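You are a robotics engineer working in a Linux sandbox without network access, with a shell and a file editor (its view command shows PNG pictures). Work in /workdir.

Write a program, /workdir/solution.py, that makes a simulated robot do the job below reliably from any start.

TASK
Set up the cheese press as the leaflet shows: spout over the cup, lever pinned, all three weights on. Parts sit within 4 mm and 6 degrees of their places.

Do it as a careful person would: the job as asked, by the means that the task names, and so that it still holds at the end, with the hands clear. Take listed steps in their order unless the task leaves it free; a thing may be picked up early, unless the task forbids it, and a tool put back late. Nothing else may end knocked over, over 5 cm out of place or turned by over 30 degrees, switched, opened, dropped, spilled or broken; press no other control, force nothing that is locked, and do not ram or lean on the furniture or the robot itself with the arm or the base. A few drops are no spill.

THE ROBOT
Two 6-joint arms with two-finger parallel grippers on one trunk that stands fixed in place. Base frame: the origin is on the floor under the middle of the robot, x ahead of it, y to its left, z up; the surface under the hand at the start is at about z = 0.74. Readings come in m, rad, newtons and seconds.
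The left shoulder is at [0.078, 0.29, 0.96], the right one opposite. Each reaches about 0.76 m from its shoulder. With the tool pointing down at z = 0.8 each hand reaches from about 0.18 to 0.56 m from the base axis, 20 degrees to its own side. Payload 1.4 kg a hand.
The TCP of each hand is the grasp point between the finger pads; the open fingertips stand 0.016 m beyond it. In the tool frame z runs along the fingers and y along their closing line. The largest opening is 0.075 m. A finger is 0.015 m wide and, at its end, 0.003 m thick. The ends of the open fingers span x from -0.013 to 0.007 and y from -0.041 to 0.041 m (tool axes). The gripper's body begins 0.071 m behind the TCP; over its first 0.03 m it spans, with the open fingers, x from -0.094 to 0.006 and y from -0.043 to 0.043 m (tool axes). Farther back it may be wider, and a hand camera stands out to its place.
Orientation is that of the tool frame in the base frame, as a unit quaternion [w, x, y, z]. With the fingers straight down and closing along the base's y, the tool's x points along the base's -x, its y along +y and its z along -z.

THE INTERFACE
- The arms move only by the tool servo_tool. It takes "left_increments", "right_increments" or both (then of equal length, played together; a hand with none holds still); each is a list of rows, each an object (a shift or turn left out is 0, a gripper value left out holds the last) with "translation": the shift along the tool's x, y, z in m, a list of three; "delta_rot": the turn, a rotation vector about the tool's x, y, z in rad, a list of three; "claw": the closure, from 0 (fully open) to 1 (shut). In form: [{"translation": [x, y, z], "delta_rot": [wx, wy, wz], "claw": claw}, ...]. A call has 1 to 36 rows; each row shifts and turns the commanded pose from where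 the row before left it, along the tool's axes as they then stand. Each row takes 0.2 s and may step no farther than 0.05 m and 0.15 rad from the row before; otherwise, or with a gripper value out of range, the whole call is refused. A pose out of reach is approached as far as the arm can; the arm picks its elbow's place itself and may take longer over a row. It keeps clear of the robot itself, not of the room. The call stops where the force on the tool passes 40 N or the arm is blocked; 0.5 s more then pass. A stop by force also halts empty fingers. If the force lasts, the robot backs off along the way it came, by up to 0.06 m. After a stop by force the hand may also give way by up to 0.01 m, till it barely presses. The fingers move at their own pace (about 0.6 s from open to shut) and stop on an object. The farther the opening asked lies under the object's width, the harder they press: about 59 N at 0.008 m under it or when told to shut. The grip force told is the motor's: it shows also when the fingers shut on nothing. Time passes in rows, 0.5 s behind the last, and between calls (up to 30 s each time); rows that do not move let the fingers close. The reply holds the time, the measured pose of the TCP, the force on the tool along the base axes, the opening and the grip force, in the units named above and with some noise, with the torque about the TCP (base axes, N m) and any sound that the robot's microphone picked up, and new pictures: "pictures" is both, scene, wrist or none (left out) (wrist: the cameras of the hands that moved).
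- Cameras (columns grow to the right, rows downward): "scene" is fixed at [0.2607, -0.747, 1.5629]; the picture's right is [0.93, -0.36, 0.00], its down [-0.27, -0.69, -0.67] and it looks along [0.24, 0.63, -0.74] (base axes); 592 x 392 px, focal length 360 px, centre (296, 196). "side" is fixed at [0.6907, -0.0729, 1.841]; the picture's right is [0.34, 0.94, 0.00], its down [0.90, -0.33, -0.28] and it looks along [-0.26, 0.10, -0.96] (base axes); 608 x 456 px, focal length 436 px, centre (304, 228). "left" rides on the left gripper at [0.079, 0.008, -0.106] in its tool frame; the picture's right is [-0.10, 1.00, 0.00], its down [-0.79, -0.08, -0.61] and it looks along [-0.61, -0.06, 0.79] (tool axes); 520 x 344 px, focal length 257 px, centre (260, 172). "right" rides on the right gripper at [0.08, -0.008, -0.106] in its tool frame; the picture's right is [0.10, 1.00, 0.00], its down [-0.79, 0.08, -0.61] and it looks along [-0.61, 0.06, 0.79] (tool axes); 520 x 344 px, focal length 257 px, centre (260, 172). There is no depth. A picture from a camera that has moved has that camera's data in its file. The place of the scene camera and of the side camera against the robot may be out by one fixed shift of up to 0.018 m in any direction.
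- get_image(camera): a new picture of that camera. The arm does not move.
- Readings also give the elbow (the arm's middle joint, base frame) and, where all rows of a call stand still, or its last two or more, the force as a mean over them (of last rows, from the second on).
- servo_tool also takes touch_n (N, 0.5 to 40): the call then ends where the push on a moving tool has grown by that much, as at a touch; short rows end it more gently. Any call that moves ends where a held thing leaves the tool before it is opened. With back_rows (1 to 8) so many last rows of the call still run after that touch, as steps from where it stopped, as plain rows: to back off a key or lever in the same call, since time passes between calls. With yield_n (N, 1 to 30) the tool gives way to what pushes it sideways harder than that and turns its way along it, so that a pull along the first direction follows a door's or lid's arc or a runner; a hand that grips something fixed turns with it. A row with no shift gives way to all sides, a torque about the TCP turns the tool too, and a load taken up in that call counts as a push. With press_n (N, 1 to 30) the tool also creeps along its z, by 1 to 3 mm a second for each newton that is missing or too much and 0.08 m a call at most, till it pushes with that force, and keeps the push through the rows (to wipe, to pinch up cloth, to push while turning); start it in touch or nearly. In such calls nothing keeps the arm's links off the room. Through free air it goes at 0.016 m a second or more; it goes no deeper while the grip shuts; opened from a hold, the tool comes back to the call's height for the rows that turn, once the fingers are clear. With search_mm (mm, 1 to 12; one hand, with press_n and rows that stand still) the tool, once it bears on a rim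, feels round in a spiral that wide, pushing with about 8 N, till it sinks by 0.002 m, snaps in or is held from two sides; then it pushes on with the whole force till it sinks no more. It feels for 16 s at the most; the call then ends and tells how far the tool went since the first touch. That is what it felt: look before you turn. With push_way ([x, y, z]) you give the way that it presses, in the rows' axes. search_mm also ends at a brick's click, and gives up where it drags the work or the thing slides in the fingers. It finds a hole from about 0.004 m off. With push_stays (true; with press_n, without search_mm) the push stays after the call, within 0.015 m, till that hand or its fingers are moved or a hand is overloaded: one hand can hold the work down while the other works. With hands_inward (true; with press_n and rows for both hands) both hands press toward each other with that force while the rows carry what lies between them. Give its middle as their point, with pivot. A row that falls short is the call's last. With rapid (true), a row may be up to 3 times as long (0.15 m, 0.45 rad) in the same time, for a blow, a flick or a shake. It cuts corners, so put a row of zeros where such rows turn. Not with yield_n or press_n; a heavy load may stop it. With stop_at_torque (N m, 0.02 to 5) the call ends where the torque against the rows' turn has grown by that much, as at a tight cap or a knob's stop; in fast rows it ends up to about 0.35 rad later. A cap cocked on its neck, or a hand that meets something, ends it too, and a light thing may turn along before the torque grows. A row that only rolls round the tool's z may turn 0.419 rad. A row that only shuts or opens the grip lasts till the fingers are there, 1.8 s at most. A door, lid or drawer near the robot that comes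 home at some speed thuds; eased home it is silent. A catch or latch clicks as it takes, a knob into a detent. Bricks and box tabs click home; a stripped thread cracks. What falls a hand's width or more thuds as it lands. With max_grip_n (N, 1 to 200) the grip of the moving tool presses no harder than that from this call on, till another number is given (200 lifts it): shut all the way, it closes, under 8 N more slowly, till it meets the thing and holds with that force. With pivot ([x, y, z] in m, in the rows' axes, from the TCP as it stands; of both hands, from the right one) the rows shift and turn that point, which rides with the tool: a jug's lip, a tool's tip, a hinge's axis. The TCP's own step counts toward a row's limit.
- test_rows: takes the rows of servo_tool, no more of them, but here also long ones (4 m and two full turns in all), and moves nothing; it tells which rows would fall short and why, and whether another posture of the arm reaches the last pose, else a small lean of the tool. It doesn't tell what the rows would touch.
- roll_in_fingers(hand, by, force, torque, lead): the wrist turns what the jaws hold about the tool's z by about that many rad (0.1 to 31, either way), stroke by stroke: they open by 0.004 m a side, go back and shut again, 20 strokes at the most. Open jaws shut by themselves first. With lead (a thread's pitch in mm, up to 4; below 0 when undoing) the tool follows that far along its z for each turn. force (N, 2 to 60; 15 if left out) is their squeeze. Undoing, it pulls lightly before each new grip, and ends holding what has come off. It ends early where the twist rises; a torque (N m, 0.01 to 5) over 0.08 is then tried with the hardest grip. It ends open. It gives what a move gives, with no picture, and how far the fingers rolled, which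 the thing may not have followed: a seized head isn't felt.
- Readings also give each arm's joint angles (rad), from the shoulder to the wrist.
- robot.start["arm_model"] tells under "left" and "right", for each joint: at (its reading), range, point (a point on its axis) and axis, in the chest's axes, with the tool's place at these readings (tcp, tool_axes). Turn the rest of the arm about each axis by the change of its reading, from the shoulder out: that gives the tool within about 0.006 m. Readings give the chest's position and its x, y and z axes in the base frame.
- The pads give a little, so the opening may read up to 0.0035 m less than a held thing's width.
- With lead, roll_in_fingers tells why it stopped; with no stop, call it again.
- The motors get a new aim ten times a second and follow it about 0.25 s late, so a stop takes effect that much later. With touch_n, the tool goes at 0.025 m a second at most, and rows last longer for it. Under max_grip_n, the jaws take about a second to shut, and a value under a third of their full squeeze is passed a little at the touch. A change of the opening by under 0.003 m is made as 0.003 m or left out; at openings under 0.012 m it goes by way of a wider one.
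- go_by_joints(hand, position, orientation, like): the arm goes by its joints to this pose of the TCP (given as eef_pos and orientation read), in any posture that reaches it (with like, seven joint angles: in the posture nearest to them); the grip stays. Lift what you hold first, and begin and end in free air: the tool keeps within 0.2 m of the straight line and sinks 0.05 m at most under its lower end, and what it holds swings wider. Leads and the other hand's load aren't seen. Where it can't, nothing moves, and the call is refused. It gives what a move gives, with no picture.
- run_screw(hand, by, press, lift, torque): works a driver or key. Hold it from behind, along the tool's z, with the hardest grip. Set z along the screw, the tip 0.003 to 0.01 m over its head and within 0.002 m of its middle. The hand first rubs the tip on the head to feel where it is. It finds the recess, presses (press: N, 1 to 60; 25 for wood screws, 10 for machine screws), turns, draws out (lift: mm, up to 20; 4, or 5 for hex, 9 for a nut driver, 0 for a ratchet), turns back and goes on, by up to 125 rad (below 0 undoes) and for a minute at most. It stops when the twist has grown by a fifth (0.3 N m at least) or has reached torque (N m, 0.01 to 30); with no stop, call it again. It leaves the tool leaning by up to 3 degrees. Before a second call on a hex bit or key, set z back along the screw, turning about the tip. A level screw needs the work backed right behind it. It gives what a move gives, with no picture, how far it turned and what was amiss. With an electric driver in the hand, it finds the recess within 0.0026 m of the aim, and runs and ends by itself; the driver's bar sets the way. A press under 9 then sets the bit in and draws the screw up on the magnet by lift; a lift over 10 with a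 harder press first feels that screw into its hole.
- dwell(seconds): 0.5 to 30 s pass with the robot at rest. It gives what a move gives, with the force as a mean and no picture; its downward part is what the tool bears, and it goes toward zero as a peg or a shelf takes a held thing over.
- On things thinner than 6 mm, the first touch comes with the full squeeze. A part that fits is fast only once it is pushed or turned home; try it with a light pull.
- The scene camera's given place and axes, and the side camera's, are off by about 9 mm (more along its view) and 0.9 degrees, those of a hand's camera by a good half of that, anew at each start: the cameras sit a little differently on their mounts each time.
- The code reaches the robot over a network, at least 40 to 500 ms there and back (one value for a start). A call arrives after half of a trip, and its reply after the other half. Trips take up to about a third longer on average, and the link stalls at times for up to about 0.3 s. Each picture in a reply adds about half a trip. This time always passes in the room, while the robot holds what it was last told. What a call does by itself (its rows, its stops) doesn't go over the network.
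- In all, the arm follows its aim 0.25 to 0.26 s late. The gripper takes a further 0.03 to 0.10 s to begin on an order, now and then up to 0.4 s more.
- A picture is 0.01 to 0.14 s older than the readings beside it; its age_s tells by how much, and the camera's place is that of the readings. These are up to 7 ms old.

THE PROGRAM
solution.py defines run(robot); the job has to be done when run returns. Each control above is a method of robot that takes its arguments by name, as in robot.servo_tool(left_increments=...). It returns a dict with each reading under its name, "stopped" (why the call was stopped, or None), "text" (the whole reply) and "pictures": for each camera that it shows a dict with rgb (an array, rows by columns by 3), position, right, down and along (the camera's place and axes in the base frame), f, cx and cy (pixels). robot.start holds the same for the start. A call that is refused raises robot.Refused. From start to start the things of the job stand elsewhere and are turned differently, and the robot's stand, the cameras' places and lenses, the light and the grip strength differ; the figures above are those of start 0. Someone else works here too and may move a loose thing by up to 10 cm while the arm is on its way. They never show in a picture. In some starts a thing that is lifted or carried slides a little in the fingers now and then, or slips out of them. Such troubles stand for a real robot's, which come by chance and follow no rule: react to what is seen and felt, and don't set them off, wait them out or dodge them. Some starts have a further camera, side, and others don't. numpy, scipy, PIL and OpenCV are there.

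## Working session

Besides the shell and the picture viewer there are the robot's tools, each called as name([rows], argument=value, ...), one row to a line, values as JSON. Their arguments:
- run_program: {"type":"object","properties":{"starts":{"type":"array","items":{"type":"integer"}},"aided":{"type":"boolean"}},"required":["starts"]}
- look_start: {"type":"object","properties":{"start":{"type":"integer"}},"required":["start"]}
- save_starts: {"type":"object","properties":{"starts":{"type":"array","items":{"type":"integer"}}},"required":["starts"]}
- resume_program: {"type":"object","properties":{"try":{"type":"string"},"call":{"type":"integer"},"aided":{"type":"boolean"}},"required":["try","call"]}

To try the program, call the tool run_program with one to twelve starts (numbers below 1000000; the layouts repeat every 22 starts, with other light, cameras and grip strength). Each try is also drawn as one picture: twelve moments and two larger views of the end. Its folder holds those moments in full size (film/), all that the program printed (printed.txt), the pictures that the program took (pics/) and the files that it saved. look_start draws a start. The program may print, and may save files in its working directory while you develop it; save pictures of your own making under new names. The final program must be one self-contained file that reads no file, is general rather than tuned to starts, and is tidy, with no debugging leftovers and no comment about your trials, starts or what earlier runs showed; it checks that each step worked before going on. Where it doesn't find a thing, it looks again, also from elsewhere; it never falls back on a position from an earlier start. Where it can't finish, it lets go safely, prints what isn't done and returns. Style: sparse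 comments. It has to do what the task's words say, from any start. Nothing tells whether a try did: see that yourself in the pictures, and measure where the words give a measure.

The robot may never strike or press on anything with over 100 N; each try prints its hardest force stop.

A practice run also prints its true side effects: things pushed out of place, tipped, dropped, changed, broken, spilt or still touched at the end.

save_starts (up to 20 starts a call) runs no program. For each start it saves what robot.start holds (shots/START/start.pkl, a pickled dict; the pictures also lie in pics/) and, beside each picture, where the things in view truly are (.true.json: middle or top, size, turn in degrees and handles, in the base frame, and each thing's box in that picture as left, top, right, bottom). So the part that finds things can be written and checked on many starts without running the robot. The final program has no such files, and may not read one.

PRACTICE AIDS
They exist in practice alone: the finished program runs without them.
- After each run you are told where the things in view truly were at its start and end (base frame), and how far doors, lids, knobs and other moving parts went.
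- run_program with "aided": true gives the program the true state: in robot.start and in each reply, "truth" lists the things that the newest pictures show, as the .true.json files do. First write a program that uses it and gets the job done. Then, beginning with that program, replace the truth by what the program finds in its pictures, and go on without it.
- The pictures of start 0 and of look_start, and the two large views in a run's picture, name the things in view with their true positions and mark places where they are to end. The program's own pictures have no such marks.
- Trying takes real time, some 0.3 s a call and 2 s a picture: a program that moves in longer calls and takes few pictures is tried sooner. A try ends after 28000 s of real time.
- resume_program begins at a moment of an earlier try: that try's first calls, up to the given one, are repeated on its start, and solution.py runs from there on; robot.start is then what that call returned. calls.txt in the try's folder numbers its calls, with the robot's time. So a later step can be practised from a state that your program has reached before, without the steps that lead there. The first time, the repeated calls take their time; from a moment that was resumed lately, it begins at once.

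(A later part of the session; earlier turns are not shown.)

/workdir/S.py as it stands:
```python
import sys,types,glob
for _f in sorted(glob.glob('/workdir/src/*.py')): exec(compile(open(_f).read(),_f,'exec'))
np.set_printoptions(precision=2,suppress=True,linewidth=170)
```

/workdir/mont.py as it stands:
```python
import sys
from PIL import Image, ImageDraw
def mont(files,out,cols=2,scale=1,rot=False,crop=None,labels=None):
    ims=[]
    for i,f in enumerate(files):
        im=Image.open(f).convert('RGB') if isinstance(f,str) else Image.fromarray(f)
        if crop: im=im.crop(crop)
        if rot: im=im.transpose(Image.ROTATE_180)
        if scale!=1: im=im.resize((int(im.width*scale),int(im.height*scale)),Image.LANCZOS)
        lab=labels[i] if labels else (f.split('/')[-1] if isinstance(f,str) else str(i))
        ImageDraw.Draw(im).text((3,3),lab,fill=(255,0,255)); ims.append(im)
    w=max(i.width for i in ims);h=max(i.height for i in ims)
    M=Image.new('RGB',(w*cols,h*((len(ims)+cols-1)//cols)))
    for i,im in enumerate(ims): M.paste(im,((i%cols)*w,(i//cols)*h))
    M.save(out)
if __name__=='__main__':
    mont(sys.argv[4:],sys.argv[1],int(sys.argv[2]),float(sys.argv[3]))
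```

```bash
cd /workdir && cat t_calls.py; cat lv.py; ls runs/028_start233 | head -30; export OMP_NUM_THREADS=1; python t_calls.py 028_start233 340 400 right
```

```text
import sys,pickle,numpy as np
np.set_printoptions(precision=3,suppress=True,linewidth=220)
def recs(run):
    f=open('runs/%s/log.pkl'%run,'rb')
    while True:
        try: yield pickle.load(f)
        except EOFError: return
if __name__=='__main__':
    run,a,b,arm=sys.argv[1],int(sys.argv[2]),int(sys.argv[3]),sys.argv[4]
    for n,name,k,r in recs(run):
        if a<=n<=b and name in('servo_tool','get_image'):
            rows=k.get(arm+'_increments',[])
            print(n,name[:5],'%.1f'%r.get('clock',0),len(rows),'q',np.delete(np.array(r.get(arm+'_joint angles',np.zeros(7))),2),'p',np.array(r.get(arm+'_eef_pos',[])),'F',np.array(r.get(arm+'_contact_force',[])).round(1),'T',np.array(r.get(arm+'_ft_torque',[])).round(2),r.get('stopped') or '')
"""lv.py RUN_startS call[,call..] [b] [crop=x0,y0,x1,y1]: pictures of a dev run with the estimated edges"""
from S import *
import pickle
from mont import mont
def records(d):
    f=open(f'/workdir/runs/{d}/log.pkl','rb')
    while True:
        try: yield pickle.load(f)
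        except Exception: return
def picture(p): return {**p,'rgb':cv2.imdecode(p['rgb'],1) if p['rgb'].ndim<3 else p['rgb']}
def draw(p,st,name,scale=2,beads=False,dots=True):
    im=cv2.resize(p['rgb'],None,fx=scale,fy=scale,interpolation=cv2.INTER_CUBIC)
    e=Eye.__new__(Eye); e.f,e.centre,e.size=p['f'],np.array([p['cx'],p['cy']])-.5,np.array(p['rgb'].shape[1::-1])
    if st and dots:
        k=int(name=='right'); e.pose=st['cam']; e.beads=st['beads'][1-k][-len(RADII):]
        things={n:(SHAPES[n.split()[0]],T) for n,T in st['things'].items()}
        for n,(sh,T) in things.items():
            s=e.sight(sh,T,[(a,b,3e-4) for m,(a,b) in things.items() if m!=n],500)
            if len(s.rows):
                for (u,v),r in zip((s.project(np.zeros(6))[0]+.5)*scale-.5,s.rim): cv2.circle(im,(int(u*16),int(v*16)),13,(0,255,255) if r else (255,0,255),-1,cv2.LINE_AA,4)
        if beads:
            C=apply(inv(e.pose),e.beads)
            for c,(u,v),r in zip(C,e.pixels(C)*scale,RADII):
                if c[2]>.04: cv2.circle(im,(int(u),int(v)),int(scale*e.f*r/c[2]),(255,255,0),1)
    return np.ascontiguousarray(im[::-1,::-1])
def shots(d,calls):
    out={}
    for r in records(d):
        if r[0] in calls:
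            if r[1]=='get_image': out[r[0]]=[r[2]['camera'],picture(r[3]['pictures'][r[2]['camera']]),None]
            elif r[1]=='look' and r[0] in out: out[r[0]][2]=r[3]
    return out
def views_at(d,calls):
    """(view, poses, truth) for each call, with a world of its own"""
    out=[];width={};start=None
    for r in records(d):
        if r[1]=='start': start=r[3] if r[3].get('pictures') and len(r[3]['pictures'])>2 else next(records('009_start0'))[3]
        if r[1]=='servo_tool': width={n:r[3][n+'_width'] for n in ('left','right')}
        if r[0] in calls and r[1]=='get_image': p=picture(r[3]['pictures'][r[2]['camera']]); tr=r[3].get('truth')
        if r[0] in calls and r[1]=='look':
            w=World(start); st=r[3]; k=int(r[2]=='right'); a=w.arms[k]; a.lens=p['f'],np.array([p['cx'],p['cy']])-.5,a.lens[2]
            v=View(w,a,p); v.pose=st['cam']; v.beads=st['beads'][1-k][-len(RADII):]; v.fingers=finger_poses(st['tools'][k],width[r[2]]); v.call=r[0]
            for n,T in st['things'].items(): w.things[n].local=T; w.things[n].known=True
            out.append((v,w,tr))
    return out
if __name__=='__main__':
    calls=[int(c) for c in sys.argv[2].split(',')]; opt=sys.argv[3:]
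    crop=next((eval(o[5:]) for o in opt if o.startswith('crop=')),None); scale=next((float(o[2:]) for o in opt if o.startswith('s=')),1.5)
    ims=[]
    for n,(name,p,st) in shots(sys.argv[1],calls).items():
        im=draw(p,st,name,scale,'b' in opt,'raw' not in opt)
        if crop: im=np.ascontiguousarray(im[int(crop[1]*scale):int(crop[3]*scale),int(crop[0]*scale):int(crop[2]*scale)])
        cv2.putText(im,f'{n} {name}',(5,18),0,.6,(255,255,0),2); ims.append(im)
    cols=next((int(o[2:]) for o in opt if o.startswith('c=')),min(2,len(ims)))
    ims+=[0*ims[0]]*(-len(ims)%cols)
    cv2.imwrite('/workdir/v/lv.png',np.vstack([np.hstack(ims[i:i+cols]) for i in range(0,len(ims),cols)])[...,::-1])
def checkpoint(path):
    import S as M
    class U(pickle.Unpickler):
        def persistent_load(s,i): return getattr(M,i[1:]) if i[0]=='c' else SHAPES[i[1:]] if i[0]=='s' else None
    j=U(open(glob.glob('/workdir/runs/'+path)[0],'rb')).load()[1]
    for a in j.world.arms: a.__dict__.setdefault('drag',np.zeros(6)); a.__dict__.setdefault('barred',[])
    return j
Thing.awkward = False
Thing.votes = 0
Thing.origin = None
calls.txt
ck_113_324.40.pkl
ck_140_399.30.pkl
ck_161_455.10.pkl
ck_185_506.70.pkl
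ck_232_606.00.pkl
ck_301_737.70.pkl
ck_331_801.00.pkl
ck_419_1003.20.pkl
ck_44_127.80.pkl
ck_470_1114.20.pkl
ck_498_1180.90.pkl
ck_543_1282.10.pkl
film
film.png
log.pkl
log.txt
pics
printed.txt
solution.py
340 servo 823.4 2 q [-0.166  1.012  1.223 -0.082  1.881  0.199] p [ 0.69  -0.449  0.83 ] F [-0.3 -1.2 -0.7] T [-0.03  0.04  0.02] 
341 servo 825.1 2 q [-0.166  1.012  1.22  -0.075  1.883  0.199] p [ 0.69  -0.449  0.831] F [ 0.4 -0.5 -0.8] T [ 0.   -0.02 -0.03] 
342 servo 827.4 7 q [-0.168  0.944  1.176  0.058  1.881  0.201] p [ 0.686 -0.449  0.869] F [ 5.  -1.1 -2.9] T [-0.01 -0.06  0.01] 
343 get_i 0.0 0 q [0. 0. 0. 0. 0. 0.] p [] F [] T [] 
344 servo 833.7 20 q [0.374 0.754 1.403 0.002 2.009 0.19 ] p [ 0.645 -0.139  0.904] F [ 2.2 -4.3 -0.3] T [-0.49 -0.06  0.09] 
345 get_i 0.0 0 q [0. 0. 0. 0. 0. 0.] p [] F [] T [] 
346 servo 841.0 0 q [0.374 0.754 1.405 0.002 2.009 0.19 ] p [ 0.645 -0.138  0.904] F [ 1.8 -4.2  0.1] T [-0.5  -0.04  0.07] 
347 servo 842.8 3 q [0.368 0.764 1.358 0.077 1.99  0.216] p [ 0.644 -0.138  0.903] F [ 4.8 -3.8  1.5] T [-0.68  0.02  0.11] 
348 servo 844.2 2 q [0.363 0.775 1.356 0.091 1.967 0.22 ] p [ 0.642 -0.138  0.895] F [-6.2 -9.   2. ] T [-0.74  0.02  0.03] 
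349 servo 846.3 5 q [0.36  0.77  1.391 0.07  1.965 0.211] p [ 0.638 -0.142  0.887] F [-4.4 -1.8  1.8] T [-0.1   0.07 -0.04] 
350 servo 852.4 0 q [0.36  0.77  1.391 0.07  1.963 0.213] p [ 0.638 -0.141  0.887] F [ 0.8 -0.8  0. ] T [-0.14  0.04  0.03] 
351 servo 854.7 6 q [0.363 0.792 1.312 0.173 1.958 0.229] p [ 0.638 -0.138  0.889] F [-0.9 -6.5 -1.8] T [-0.48 -0.04  0.14] 
352 get_i 0.0 0 q [0. 0. 0. 0. 0. 0.] p [] F [] T [] 
353 servo 862.0 0 q [0.363 0.792 1.311 0.175 1.96  0.229] p [ 0.638 -0.138  0.889] F [-1.3 -5.7 -2.2] T [-0.47 -0.02  0.15] 
354 servo 863.5 3 q [0.349 0.852 1.154 0.353 1.92  0.251] p [ 0.641 -0.138  0.889] F [-1.9 -5.6 -1.8] T [-0.62  0.03  0.09] 
355 servo 864.9 2 q [0.342 0.852 1.15  0.358 1.895 0.246] p [ 0.641 -0.138  0.89 ] F [-1.2 -6.5 -1.6] T [-0.69 -0.03  0.11] 
356 servo 867.0 5 q [0.337 0.834 1.196 0.311 1.892 0.227] p [ 0.641 -0.142  0.888] F [-4.1 -2.  -0.9] T [-0.13  0.04 -0.05] 
357 servo 870.5 12 q [0.34  0.85  1.155 0.351 1.895 0.248] p [ 0.641 -0.139  0.889] F [-2.  -6.  -1.4] T [-0.6   0.    0.16] 
358 servo 872.4 4 q [0.342 0.848 1.161 0.34  1.899 0.248] p [ 0.642 -0.139  0.89 ] F [ 2.1 -5.2 -0.5] T [-0.61  0.21  0.18] 
359 servo 874.5 5 q [0.342 0.852 1.159 0.34  1.901 0.248] p [ 0.643 -0.139  0.889] F [-0.8 -6.2  0.5] T [-0.63  0.13  0.11] 
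360 servo 879.3 19 q [0.344 0.833 1.189 0.251 1.838 0.295] p [ 0.65  -0.122  0.899] F [-7.3 -9.1 -3.2] T [-0.66 -0.14 -0.16] 
361 servo 884.0 19 q [0.361 0.853 1.148 0.307 1.874 0.281] p [ 0.647 -0.119  0.896] F [-1.8 -2.4 -2.4] T [-0.38  0.   -0.05] 
362 servo 885.9 4 q [0.358 0.853 1.147 0.312 1.864 0.284] p [ 0.647 -0.12   0.895] F [ 1.3 -3.3 -2. ] T [-0.37 -0.08  0.01] 
363 servo 887.5 3 q [0.356 0.853 1.119 0.356 1.855 0.284] p [ 0.645 -0.119  0.899] F [-0.4 -3.4 -2.3] T [-0.33 -0.13 -0.04] 
364 servo 893.6 0 q [0.356 0.853 1.119 0.358 1.855 0.284] p [ 0.645 -0.119  0.899] F [-1.1 -3.4 -1.3] T [-0.32 -0.1   0.  ] 
365 servo 895.4 4 q [0.358 0.864 1.08  0.403 1.859 0.304] p [ 0.644 -0.119  0.902] F [-6.4 -6.  -2.6] T [-0.36 -0.17  0.14] 
366 get_i 0.0 0 q [0. 0. 0. 0. 0. 0.] p [] F [] T [] 
367 servo 903.1 0 q [0.356 0.864 1.079 0.405 1.859 0.302] p [ 0.644 -0.119  0.902] F [-0.7 -5.4 -1.1] T [-0.46 -0.09  0.05] 
368 servo 904.6 3 q [0.349 0.815 1.213 0.271 1.845 0.302] p [ 0.642 -0.122  0.897] F [ 0.9 -3.3 -1.5] T [-0.4   0.01  0.02] 
369 servo 906.2 2 q [0.346 0.817 1.213 0.271 1.838 0.305] p [ 0.643 -0.123  0.896] F [-7.1 -6.6 -0.1] T [-0.4   0.07  0.09] 
370 servo 908.0 4 q [0.344 0.812 1.237 0.246 1.836 0.295] p [ 0.642 -0.125  0.893] F [ 3.4 -0.6 -0.9] T [-0.17 -0.02 -0.04] 
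371 servo 914.2 0 q [0.344 0.812 1.237 0.246 1.834 0.295] p [ 0.642 -0.125  0.893] F [ 2.1  0.  -0.4] T [-0.13 -0.04 -0.01] 
372 servo 920.2 23 q [-0.49   0.143  2.368 -0.187  1.271 -0.082] p [ 0.427 -0.444  0.867] F [ 0.3  1.5 -1.4] T [0.04 0.04 0.04] 
373 get_i 0.0 0 q [0. 0. 0. 0. 0. 0.] p [] F [] T [] 
374 servo 922.7 3 q [-0.485  0.208  2.403 -0.353  1.274 -0.073] p [ 0.438 -0.448  0.855] F [-2.8  1.2  3. ] T [ 0.02  0.09 -0.02] 
375 servo 924.1 2 q [-0.483  0.208  2.405 -0.356  1.276 -0.075] p [ 0.438 -0.447  0.855] F [-0.4 -0.6  3.5] T [-0.04  0.11 -0.05] 
376 servo 925.5 2 q [-0.483  0.211  2.403 -0.356  1.274 -0.073] p [ 0.439 -0.447  0.855] F [-2.  -0.2  5.5] T [-0.02  0.09 -0.01] 
377 servo 927.0 2 q [-0.483  0.209  2.412 -0.374  1.272 -0.073] p [ 0.439 -0.447  0.854] F [-0.4 -0.3  5.4] T [ 0.03  0.04 -0.03] 
378 servo 928.9 4 q [-0.485  0.209  2.419 -0.391  1.272 -0.073] p [ 0.439 -0.448  0.856] F [ 0.2 -0.3 -0.6] T [0.06 0.01 0.01] 
379 servo 930.4 2 q [-0.483  0.206  2.428 -0.403  1.274 -0.072] p [ 0.439 -0.448  0.856] F [ 1.6 -0.6 -1.3] T [-0.01  0.04 -0.02] 
380 servo 931.9 2 q [-0.483  0.206  2.424 -0.403  1.274 -0.072] p [ 0.439 -0.448  0.856] F [ 0.2 -0.5 -1.3] T [ 0.03  0.01 -0.01] 
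381 servo 933.9 5 q [-0.483  0.028  2.347 -0.161  1.274 -0.07 ] p [ 0.436 -0.446  0.913] F [-0.3  0.6 -0.6] T [-0.01 -0.03 -0.01] 
382 get_i 0.0 0 q [0. 0. 0. 0. 0. 0.] p [] F [] T [] 
383 servo 937.4 6 q [-0.468  0.021  2.513 -0.45   1.319 -0.101] p [ 0.432 -0.447  0.903] F [ 1.1 -0.7  0.9] T [ 0.03  0.   -0.01] 
384 get_i 0.0 0 q [0. 0. 0. 0. 0. 0.] p [] F [] T [] 
385 servo 940.2 4 q [-0.461  0.162  2.574 -0.641  1.332 -0.105] p [ 0.431 -0.445  0.863] F [ 0.3 -1.3  0.3] T [0.01 0.   0.01] 
386 servo 941.6 2 q [-0.466  0.15   2.566 -0.621  1.318 -0.108] p [ 0.433 -0.446  0.867] F [0.4 0.3 0.5] T [-0.02  0.03  0.01] 
387 get_i 0.0 0 q [0. 0. 0. 0. 0. 0.] p [] F [] T [] 
388 servo 944.1 3 q [-0.469  0.241  2.588 -0.726  1.333 -0.11 ] p [ 0.43  -0.449  0.844] F [-2.   1.5  2.1] T [ 0.05  0.06 -0.06] 
389 servo 945.5 2 q [-0.468  0.23   2.585 -0.703  1.316 -0.112] p [ 0.43  -0.446  0.846] F [-0.3  0.6 -0.4] T [ 0.    0.01 -0.04] 
390 servo 947.0 2 q [-0.466  0.232  2.585 -0.726  1.332 -0.108] p [ 0.433 -0.448  0.848] F [-0.7 -1.3  1.5] T [0.   0.01 0.07] 
391 servo 948.5 2 q [-0.468  0.232  2.583 -0.71   1.314 -0.11 ] p [ 0.431 -0.446  0.846] F [-0.9  0.9  0.6] T [-0.01 -0.06 -0.01] 
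392 servo 950.3 2 q [-0.468  0.234  2.587 -0.714  1.314 -0.108] p [ 0.431 -0.446  0.846] F [-0.5  0.1  1.9] T [-0.01  0.08  0.01] 
393 servo 952.8 7 q [-0.469  0.056  2.525 -0.468  1.314 -0.108] p [ 0.429 -0.445  0.888] F [ 2.1 -1.3 -2.8] T [ 0.02  0.06 -0.02] 
394 get_i 0.0 0 q [0. 0. 0. 0. 0. 0.] p [] F [] T [] 
395 servo 960.0 24 q [ 0.438  0.75   1.454 -0.087  1.925  0.243] p [ 0.633 -0.084  0.899] F [-2.1 -2.3 -1.5] T [-0.02 -0.03  0.06] 
396 get_i 0.0 0 q [0. 0. 0. 0. 0. 0.] p [] F [] T [] 
397 servo 967.2 0 q [ 0.438  0.75   1.454 -0.087  1.925  0.243] p [ 0.633 -0.084  0.898] F [-0.5 -0.6 -1.8] T [-0.04  0.    0.04] 
398 servo 968.7 2 q [ 0.449  0.785  1.415 -0.098  1.957  0.255] p [ 0.64  -0.079  0.896] F [-1.2 -1.3 -0.8] T [-0.04  0.02  0.  ] 
399 servo 970.1 2 q [ 0.45   0.794  1.408 -0.094  1.953  0.255] p [ 0.64  -0.077  0.894] F [-1.4 -0.9  0.2] T [ 0.   -0.1   0.01] 
400 get_i 0.0 0 q [0. 0. 0. 0. 0. 0.] p [] F [] T [] 
```

```bash
cd /workdir && export OMP_NUM_THREADS=1; python lv.py 028_start233 343,345,352,366,373,396 s=1.2 c=2; ls runs/028_start233/film; sed -n 340,350p runs/028_start233/calls.txt | cut -c1-300
```

```text
00_0s.png
01_48s.png
02_91s.png
03_176s.png
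04_243s.png
05_344s.png
06_492s.png
07_682s.png
08_886s.png
09_1101s.png
10_1292s.png
11_1466s.png
340 823.4 s servo_tool
341 825.1 s servo_tool
342 827.4 s servo_tool
343 827.9 s get_image
344 833.7 s servo_tool
345 834.2 s get_image
346 841.0 s servo_tool
347 842.8 s servo_tool
348 844.2 s servo_tool
349 846.3 s servo_tool
350 852.4 s servo_tool
```

View /workdir/v/lv.png

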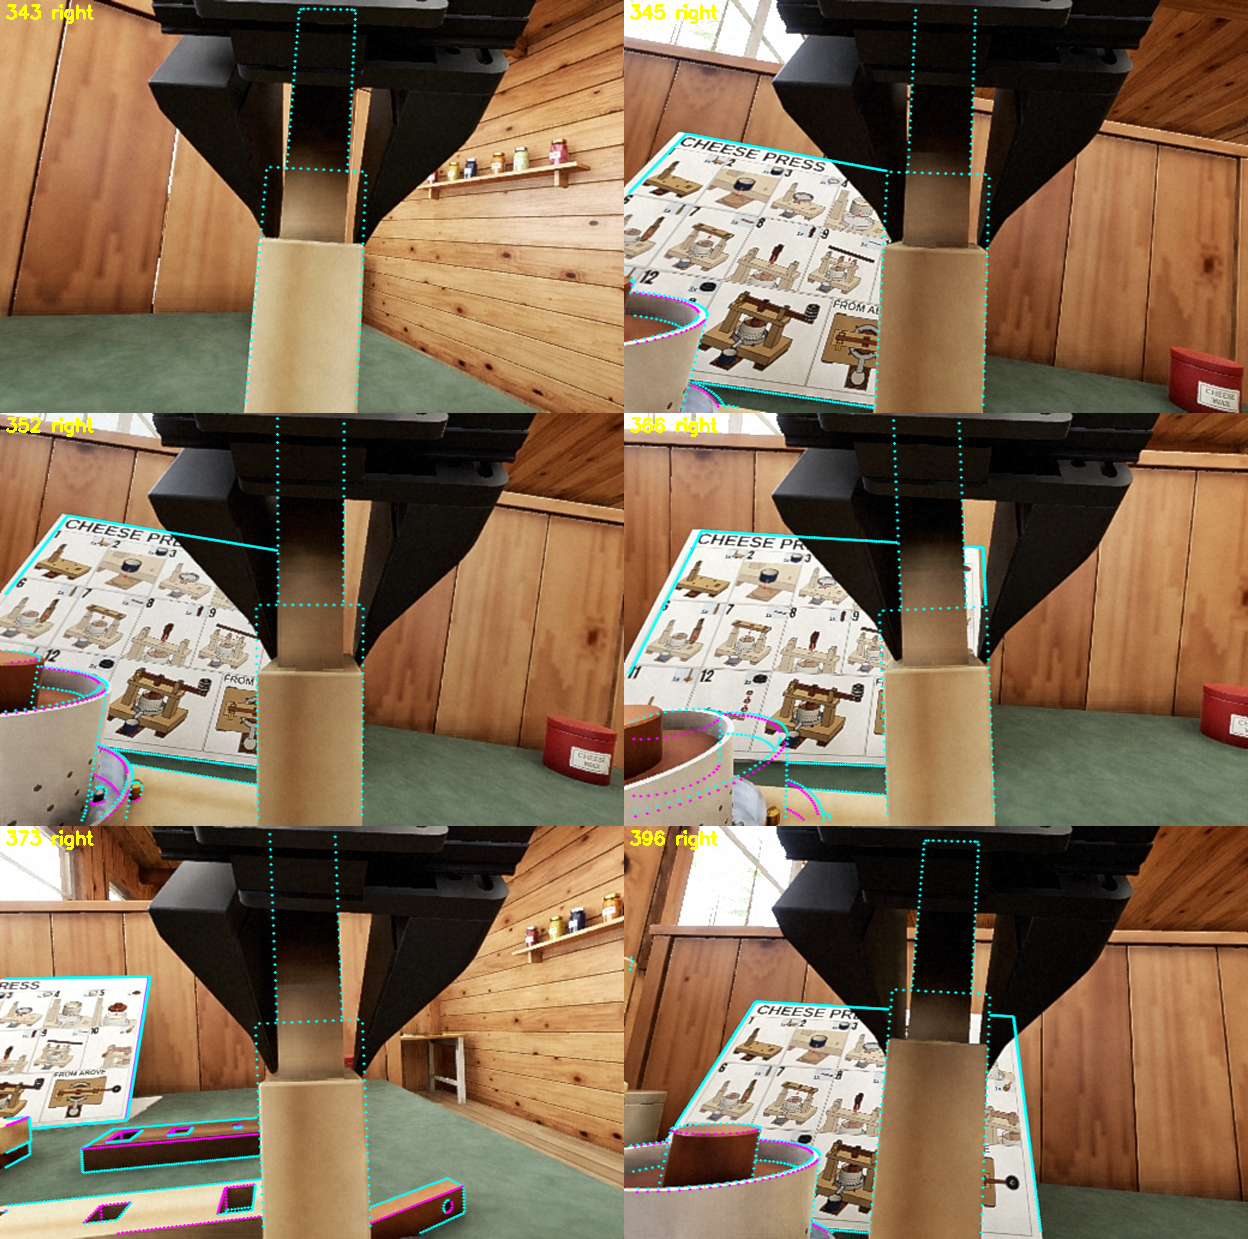

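```bash
cd /workdir && export OMP_NUM_THREADS=1; python lv.py 028_start233 334,336,382,384,387,394 s=1.2 c=2; cat src/e_vision.py
```

```text
# ------------------------------------------------------------------- vision

class Eye:
    """A hand camera at some pose, and what stands in its way."""

    def __init__(self, world, arm, tool, width):
        self.world, self.arm = world, arm
        self.f, self.centre, self.size = arm.lens
        self.pose = tool @ arm.camera.local
        self.fingers = finger_poses(tool, width)
        other = world.other(arm)
        self.beads = body_beads(other.links, other.width)

    def pixels(self, P):
        return self.centre + self.f * P[..., :2] / np.maximum(P[..., 2:], 1e-3)

    def rays(self, rows_columns):
        uv = rows_columns[:, ::-1]
        return np.c_[(uv - self.centre) / self.f, np.ones(len(uv))] @ self.pose[:3, :3].T

    def ground(self, rows_columns):
        D = self.rays(rows_columns)
        return self.pose[:2, 3] + D[:, :2] * (TABLE - self.pose[2, 3]) / np.minimum(D[:, 2:], -0.01)

    def shows(self, P, screens):
        """Indices of the points that are in the picture and not behind anything."""
        C = apply(inv(self.pose), P)
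        uv, eye = self.pixels(C), self.pose[:3, 3]
        index = np.flatnonzero((C[:, 2] > 0.03) & (uv > 4).all(1) & (uv < self.size - 5).all(1))
        for shape, T, grow in screens:
            near = index[self.grazes(P[index], apply(T, shape.middle)[None], shape.radius)]
            if len(near):
                back = inv(T)
                index = np.setdiff1d(index, near[shape.hides(apply(back, P[near]), apply(back, eye), grow)], True)
        return index[~self.grazes(P[index], self.beads, RADII + 2 * MM)]

    def grazes(self, P, centres, radii):
        eye = self.pose[:3, 3]
        ray, off = P - eye, centres - eye
        length, along = (ray * ray).sum(1)[:, None], ray @ off.T
        t = np.clip(along / length, 0, 1)
        return ((off * off).sum(1) - 2 * t * along + t * t * length < radii ** 2).any(1)

    def screens(self, without=None):
        return ([(FINGER, T, 1.2 * MM) for T in self.fingers] + [(SHELF, EYE, 0.0)]
                + [(t.shape, t.pose, 0.3 * MM) for t in self.world.known() if t is not without])

    def sight(self, shape, T, screens, most=260):
        return Sight(self, shape, T, screens + [(shape, T, -0.2 * MM)], most)


class Sight:
    """The edges of one shape that one camera should see."""

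    def __init__(self, eye, shape, T, screens, most):
        self.eye, self.shape, self.T, self.screens = eye, shape, T, screens
        self.M = inv(eye.pose) @ T
        rows, weight, rim = shape.features(inv(self.M)[:3, 3])
        stride = max(1, len(rows) // (3 * most))
        index = np.arange(0, len(rows), stride)
        index = index[eye.shows(apply(T, rows[index, 0]), screens)]
        if len(index) > most:
            stride *= len(index) / most
            index = index[np.linspace(0, len(index) - 1, most).astype(int)]
        self.rows, self.rim = rows[index], rim[index]
        self.length = np.minimum(self.project(np.zeros(6))[3] * stride, 12)
        self.weight = weight[index] * self.length

    def motion(self, P, z):
        """Pixels of points of the shape, and how they move with its twist."""
        M = self.M @ nudge(z)
        C = apply(M, P)
        D = np.zeros((len(P), 2, 3))
        D[:, 0, 0] = D[:, 1, 1] = 1
        D[:, :, 2] = -C[:, :2] / C[:, 2:]
        D = D * (self.eye.f / C[:, 2])[:, None, None] @ M[:3, :3]
        return self.eye.pixels(C), np.concatenate([D, -D @ skew(P)], 2)

    def project(self, z):
        uv, J = self.motion(self.rows[:, 0], z)
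        along = (J[:, :, :3] @ self.rows[:, 1, :, None])[..., 0]
        normal = unit(along[:, ::-1] * [-1, 1])
        out = (J[:, :, :3] @ self.rows[:, 2:].sum(1)[:, :, None])[..., 0]
        normal *= np.where((normal * out).sum(1) < 0, -1, 1)[:, None]
        return uv, normal, J, norm(along, axis=1) * STEP

    def rates(self, z):
        uv, normal, J, _ = self.project(z)
        return uv, normal, (normal[:, None] @ J)[:, 0]

    def bare(self, z):
        """The share of the shape's surface at which the picture shows only the table."""
        P = apply(self.T @ nudge(z), self.shape.skin)
        P = P[self.eye.shows(P, self.screens[:-1])]
        u, v = self.eye.pixels(apply(inv(self.eye.pose), P)).round().astype(int).T
        return self.eye.green()[v, u].sum() / (len(P) + 25)


class View(Eye):
    """A picture that was taken."""

    def __init__(self, world, arm, picture):
        super().__init__(world, arm, arm.tool, arm.width)
        self.rgb = picture['rgb']
        self.image = cv2.GaussianBlur(self.rgb.astype(np.float32), (0, 0), 0.6)
        self.painted = None

    def labels(self):
        """The tint of each pixel, judged against the table's."""
        if self.painted is None:
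            r, g, b = np.moveaxis(np.log(self.image + 4) - self.arm.table, -1, 0)
            red, blue = r - g, b - g
            grey, wood = (blue > 0.07) & (red < 0.32), (red > 0.6) | (red > 0.44) & (blue + 1.1 * red > 0.34)
            burnt = (self.image[..., 0] > 205) & (self.image[..., 2] > 140)
            self.painted = np.select(
                [(red < 0.09) & (np.abs(blue + 0.03) < 0.15) & (g < 0.6) & ~burnt, blue - red > 0.3, grey & (g < -0.12), grey,
                 burnt, blue + 1.1 * red < 0.05, (red > 0.32) & (g < -0.3), wood],
                [GREEN, BLUE, BLACK, WHITE, PALE, BRASS, DARK, RED], PALE).astype(np.uint8)
        return self.painted

    def green(self):
        return cv2.erode(np.uint8(self.labels() == GREEN), np.ones((5, 5), np.uint8))

    @functools.lru_cache(5)
    def edge_maps(self):
        """Edge strength in eight directions, at three degrees of blur."""
        gx, gy = (cv2.Sobel(self.image, cv2.CV_32F, *d) / 8 for d in ((1, 0), (0, 1)))
        xx, yy, xy = (np.einsum('ijk,ijk->ij', a, b) for a, b in ((gx, gx), (gy, gy), (gx, gy)))
        power = [np.sqrt(np.maximum(c * c * xx + s * s * yy + 2 * c * s * xy, 0))
                 for c, s in ((math.cos(a), math.sin(a)) for a in np.arange(8) * math.pi / 8)]
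        strength, maps = [np.clip((power[k] - 1.7 * power[k - 4] - 3) / 15, 0, 1) for k in range(8)], {}
        for r in (1, 3, 6):
            disc = cv2.getStructuringElement(cv2.MORPH_ELLIPSE, (2 * r + 1,) * 2)
            wide = [cv2.GaussianBlur(cv2.dilate(s, disc), (0, 0), 0.7 * r) for s in strength]
            layers = np.stack([m - 0.7 * cv2.blur(m, (41, 41)) for m in wide]).astype(np.float16)
            maps[r] = np.pad(layers, ((0, 0), (1, 1), (1, 1)), constant_values=0.1)
        return maps

    def nearest_edge(self, uv, normal, reach):
        """Offset of the likeliest edge along each normal, and how clear it is."""
        d = np.arange(-reach - 1.5, reach + 1.6, 0.5)
        profile = 0
        for side in (-1, 0, 1):
            X = ((uv + side * normal[:, ::-1] * [1, -1])[:, None] + d[:, None] * normal[:, None]).astype(np.float32)
            profile = profile + cv2.remap(self.image, X[..., 0], X[..., 1], cv2.INTER_LINEAR,
                                          borderMode=cv2.BORDER_REPLICATE) / 3
        G = norm(profile[:, 4:] - profile[:, :-4], axis=2) / 2
        d, middle = d[3:-3], G[:, 1:-1]
        peak = (middle >= G[:, :-2]) & (middle > G[:, 2:]) & (middle > 4.5)
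        merit = peak * np.minimum(middle, 25) * np.exp(-(d / reach) ** 2)
        i, j = np.arange(len(uv)), merit.argmax(1)
        a, b, c = G[i, j], G[i, j + 1], G[i, j + 2]
        offset = d[j] + 0.25 * np.clip((a - c) / np.minimum(a - 2 * b + c, -1e-6), -1, 1)
        return offset, (merit.max(1) > 0) * np.minimum(b / 14, 1)


def about_middle(shape, T, cov):
    """A covariance along the room's axes at the shape's middle, as one of its own twist."""
    A = adjoint(inv(T) @ pose(apply(T, shape.middle)))
    return A @ cov @ A.T


def root(cov):
    values, vectors = np.linalg.eigh(cov)
    return vectors * np.sqrt(np.maximum(values, 0))


def anneal(sights, cov, random, tries=3000):
    """The twist within cov that lays the edges best onto those in the pictures."""
    L, total = root(cov), sum(s.weight.sum() for s in sights)
    picks = [random.choice(len(s.rows), max(1, int(160 * s.weight.sum() / total)), p=s.weight / s.weight.sum())
             for s in sights]

    def linear(x):
        for s, i in zip(sights, picks):
            uv, normal, J, _ = s.project(L @ x)
            way = np.round(np.arctan2(normal[i, 1], normal[i, 0]) * 8 / math.pi).astype(int) % 8
            yield s.eye, uv[i] - J[i] @ L @ x, way, J[i].reshape(-1, 6) @ L

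    def score(X, blur):
        merit = -0.5 * (X * X).sum(1)
        for view, uv, way, J in parts:
            U = np.clip(uv + (X @ J.T).reshape(len(X), -1, 2) + 1.5, 0, view.size + 1).astype(int)
            merit += 0.6 * view.edge_maps()[blur][way, U[..., 1], U[..., 0]].sum(1, dtype=np.float32)
        return merit

    parts = list(linear(np.zeros(6)))
    J = np.concatenate([p[3] for p in parts])
    _, gain, axes = np.linalg.svd(J / math.sqrt(len(J) / 2), full_matrices=False)
    X = 1.2 * random.standard_normal((int(tries * np.clip(gain[0] / 10, 0.2, 4)), 6))
    for blur, pixels, keep in ((6, 4, 150), (6, 3, 100), (3, 2, 60), (3, 1.5, 40), (1, 1, 20), (1, 0.6, 10)):
        if blur < 6 or gain[0] > 4:
            X = X[np.argsort(-score(X, blur))[:keep]]
            if gain[0] > 10 and blur == 3:
                parts = list(linear(X[0]))
            Y = np.repeat(X, 600 // keep, 0)
            X = np.r_[X, Y + (random.standard_normal(Y.shape) * np.minimum(pixels / (gain + 1e-9), 0.5)) @ axes]
    return L @ X[score(X, 1).argmax()]


EDGE_TRUST, SWELL = 0.3, 0.2


def align(sights, cov, z, mean=np.zeros(6)):
    """Refines a twist on the nearest edges; also gives its information and the share of edges found.

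    A seventh unknown lets the whole outline swell or shrink a little, as it does with blur and shade."""
    z, mean, cov = np.r_[z, 0], np.r_[mean, 0], block_diag(cov, 1)
    for reach in (3.5, 2.5, 2, 2):
        found = []
        for s in sights:
            uv, normal, A = s.rates(z[:6])
            A = np.c_[A, s.rim * np.hypot(SWELL, SWELL * MM * norm(A[:, :3], axis=1))]
            offset, clear = s.eye.nearest_edge(uv + z[6] * A[:, 6:] * normal, normal, reach)
            found.append((A, offset + A @ z, clear * s.weight))
        A, target, weight = (np.concatenate(column) for column in zip(*found))
        for _ in range(3):
            miss = target - A @ z
            W = EDGE_TRUST * weight / (1 + (miss / (0.4 * reach)) ** 2) ** 2
            information, gradient = A.T @ (A * W[:, None]), A.T @ (W * target)
            z = mean + cov @ np.linalg.solve(np.eye(7) + information @ cov, gradient - information @ mean)
    hits, tied = weight * np.exp(-(target - A @ z) ** 2), information[:6, 6] / (information[6, 6] + 1)
    return (z[:6], information[:6, :6] - np.outer(tied, information[6, :6]), gradient[:6] - tied * gradient[6],
            hits.sum() / sum(s.weight.sum() for s in sights))


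def blur_of(sight, cov):
    """How far, in pixels, the edges may be from where they are expected."""
    A = sight.rates(np.zeros(6))[2]
    return math.sqrt(np.average(((A @ cov) * A).sum(1), weights=sight.weight))


Match = namedtuple('Match', 'share absent information gradient')


def match(view, thing, cov):
    """How a thing fits a picture near where it is expected; None if too little of it is in view."""
    sight, z = view.sight(thing.shape, thing.pose, view.screens(thing)), np.zeros(6)
    if sight.weight.sum() < 40:
        return None
    if blur_of(sight, cov) > 1.3:
        z = anneal([sight], cov, view.world.random)
        moved = view.sight(thing.shape, thing.pose @ nudge(z), sight.screens[:-1])
        if moved.weight.sum() < 40:
            return None
        sight.rows, sight.weight, sight.rim = moved.rows, moved.weight, moved.rim
    z, information, gradient, share = align([sight], cov, z)
    absent = sight.bare(z) > (0.3 if thing.kind == 'pan' else 0.06) or share < 0.12 and sight.weight.sum() > 120
    return Match(share, absent, information, gradient)


SLIPS = (0.03, 0.07, 0.55), (0.3, 0.3, 0.62), (1, 0.33, 0.62)
END_FOR_END, GOOD_SHARE = rot(2, math.pi), 0.55


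def track(view, thing, slip=None, content=0.35, least=0.35):
    """Updates the filter from one thing in one picture. True: seen, False: not there, None: can't tell.

    The farther it would have slipped, the better it has to fit there."""
    camera = view.arm.camera
    view.pose, view.fingers = camera.pose, finger_poses(view.arm.tool, view.arm.width)
    cov = thing.doubt(camera)
    best, thing.share, slipped = match(view, thing, cov), 0.0, 0
    for scale, gain, enough in SLIPS if best and slip is not None else ():
        if best.absent or best.share < min(content, 0.95 - gain):
            other = match(view, thing, cov + scale * slip)
            if other and not other.absent and other.share > (0.5 if best.absent else max(enough, best.share + gain)):
                best, slipped = other, scale
    if slipped:
        thing.loosen(slipped * slip)
    if best:
        thing.share = best.share
    if not best or best.absent or best.share < least:
        return False if best and best.absent else None
    floor = about_middle(thing.shape, thing.pose, spread(2.5, 1) if thing.kind in ('rack', 'leaflet') else spread(0.15, 0.06))
    damping = np.linalg.inv(np.eye(6) + best.information @ floor)
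    view.world.learn(thing, camera, damping @ best.information, damping @ best.gradient)
    return True


def edge_votes(sight):
    """For each edge sample, how much the picture speaks for it or against it."""
    if not len(sight.rows):
        return np.zeros(0)
    offset, clear = sight.eye.nearest_edge(*sight.rates(np.zeros(6))[:2], 2)
    return sight.weight * (clear * np.exp(-offset ** 2 / 1.5) - 0.4)


def holes_agree(view, lever):
    """How much better the lever's holes fit a picture as it is thought to lie than end for end."""
    votes = []
    for T in (lever.pose, lever.pose @ END_FOR_END):
        sight = view.sight(lever.shape, T, view.screens(lever), 3000)
        hole = (np.abs(np.abs(sight.rows[:, 0, 0]) - 0.1455) < 0.006) & (np.abs(sight.rows[:, 1, 0]) < 0.999)
        votes.append(edge_votes(sight) @ hole)
    return votes[0] - votes[1]


def follow_spout(view, pan):
    """Turns the pan to where a picture shows its spout, if that is missing where it should be."""
    def votes(turn):
        T = pan.pose @ turn
        return edge_votes(Sight(view, SPOUT, T, view.screens(pan) + [(pan.shape, T, -0.2 * MM)], 100)).sum()

    if votes(EYE) < -8:
        turn = max(rot(2, np.arange(-90, 91, 1.5) * DEG), key=votes)
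        if votes(turn) > 18:
            pan.local = pan.local @ turn
            pan.unsettle(0, (0, 0, 2))


def finger_slip(thing):
    A = adjoint(inv(thing.local))
    return A @ spread((6, 1, 6), (3, 12, 3)) @ A.T


def regain(view, thing):
    """Looks whether a held thing has slid or swung far, or the base has been shifted with all it bears."""
    local, cov, best = thing.local, view.world.cov.copy(), (max(0.6, thing.share + 0.2), None)
    if thing.holder:
        slides = pose(grid(np.arange(-45, 46, 15), (0,), np.arange(-45, 46, 15)) * MM)
        starts, slip = np.r_[rot(1, np.array([20, -20, 40, -40, 60, -60, 85, -85]) * DEG), slides] @ local, finger_slip(thing)
        pads = grid((-8 * MM, 2 * MM), (thing.holder.width / 2,), (-8 * MM, 0, 10 * MM))
        starts = starts[gaps_to(thing.shape, EYE, apply(inv(starts), pads), 0) < 5 * MM]
    else:
        x, y, yaw = grid(np.arange(-0.1, 0.11, 0.04), np.arange(-0.1, 0.11, 0.04), (-0.35, 0, 0.35)).T
        starts, slip = local @ pose(np.c_[x, y, 0 * x]) @ rot(2, yaw), spread((15, 15, 0.2), (0.1, 0.1, 7))
    for thing.local in starts:
        found = match(view, thing, thing.doubt(view.arm.camera) + slip)
        if found and not found.absent and found.share > best[0]:
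            best = found.share, thing.local
    if best[1] is not None:
        thing.local = best[1]
        thing.loosen(slip)
        if track(view, thing, least=0.6):
            return True
    thing.local, view.world.cov = local, cov
    return False


class Jaws:
    """The outline of the open fingers, as a shape."""

    def __init__(self, width):
        rows = np.concatenate([edge_rows(stations(a, b), unit(b - a), UP, UP)
                               for a, b in zip(FINGER_OUTLINE, FINGER_OUTLINE[1:])])
        rows[:, 0, 1] += width / 2
        self.rows = np.r_[rows, rows * [1, -1, 1]]

    def features(self, eye):
        return self.rows, np.full(len(self.rows), 0.7), np.zeros(len(self.rows), bool)


def find_mount(view):
    """Learns from the fingers how the camera sits on the hand."""
    arm = view.arm
    sight = Sight(view, Jaws(arm.width), arm.tool, [], 260)
    cov = arm.doubt(arm.camera)
    z = anneal([sight], 2.5 * cov, view.world.random, 8000)
    z, information, gradient, share = align([sight], cov, z)
    if share > 0.6:
        view.world.learn(arm, arm.camera, information, gradient)
```

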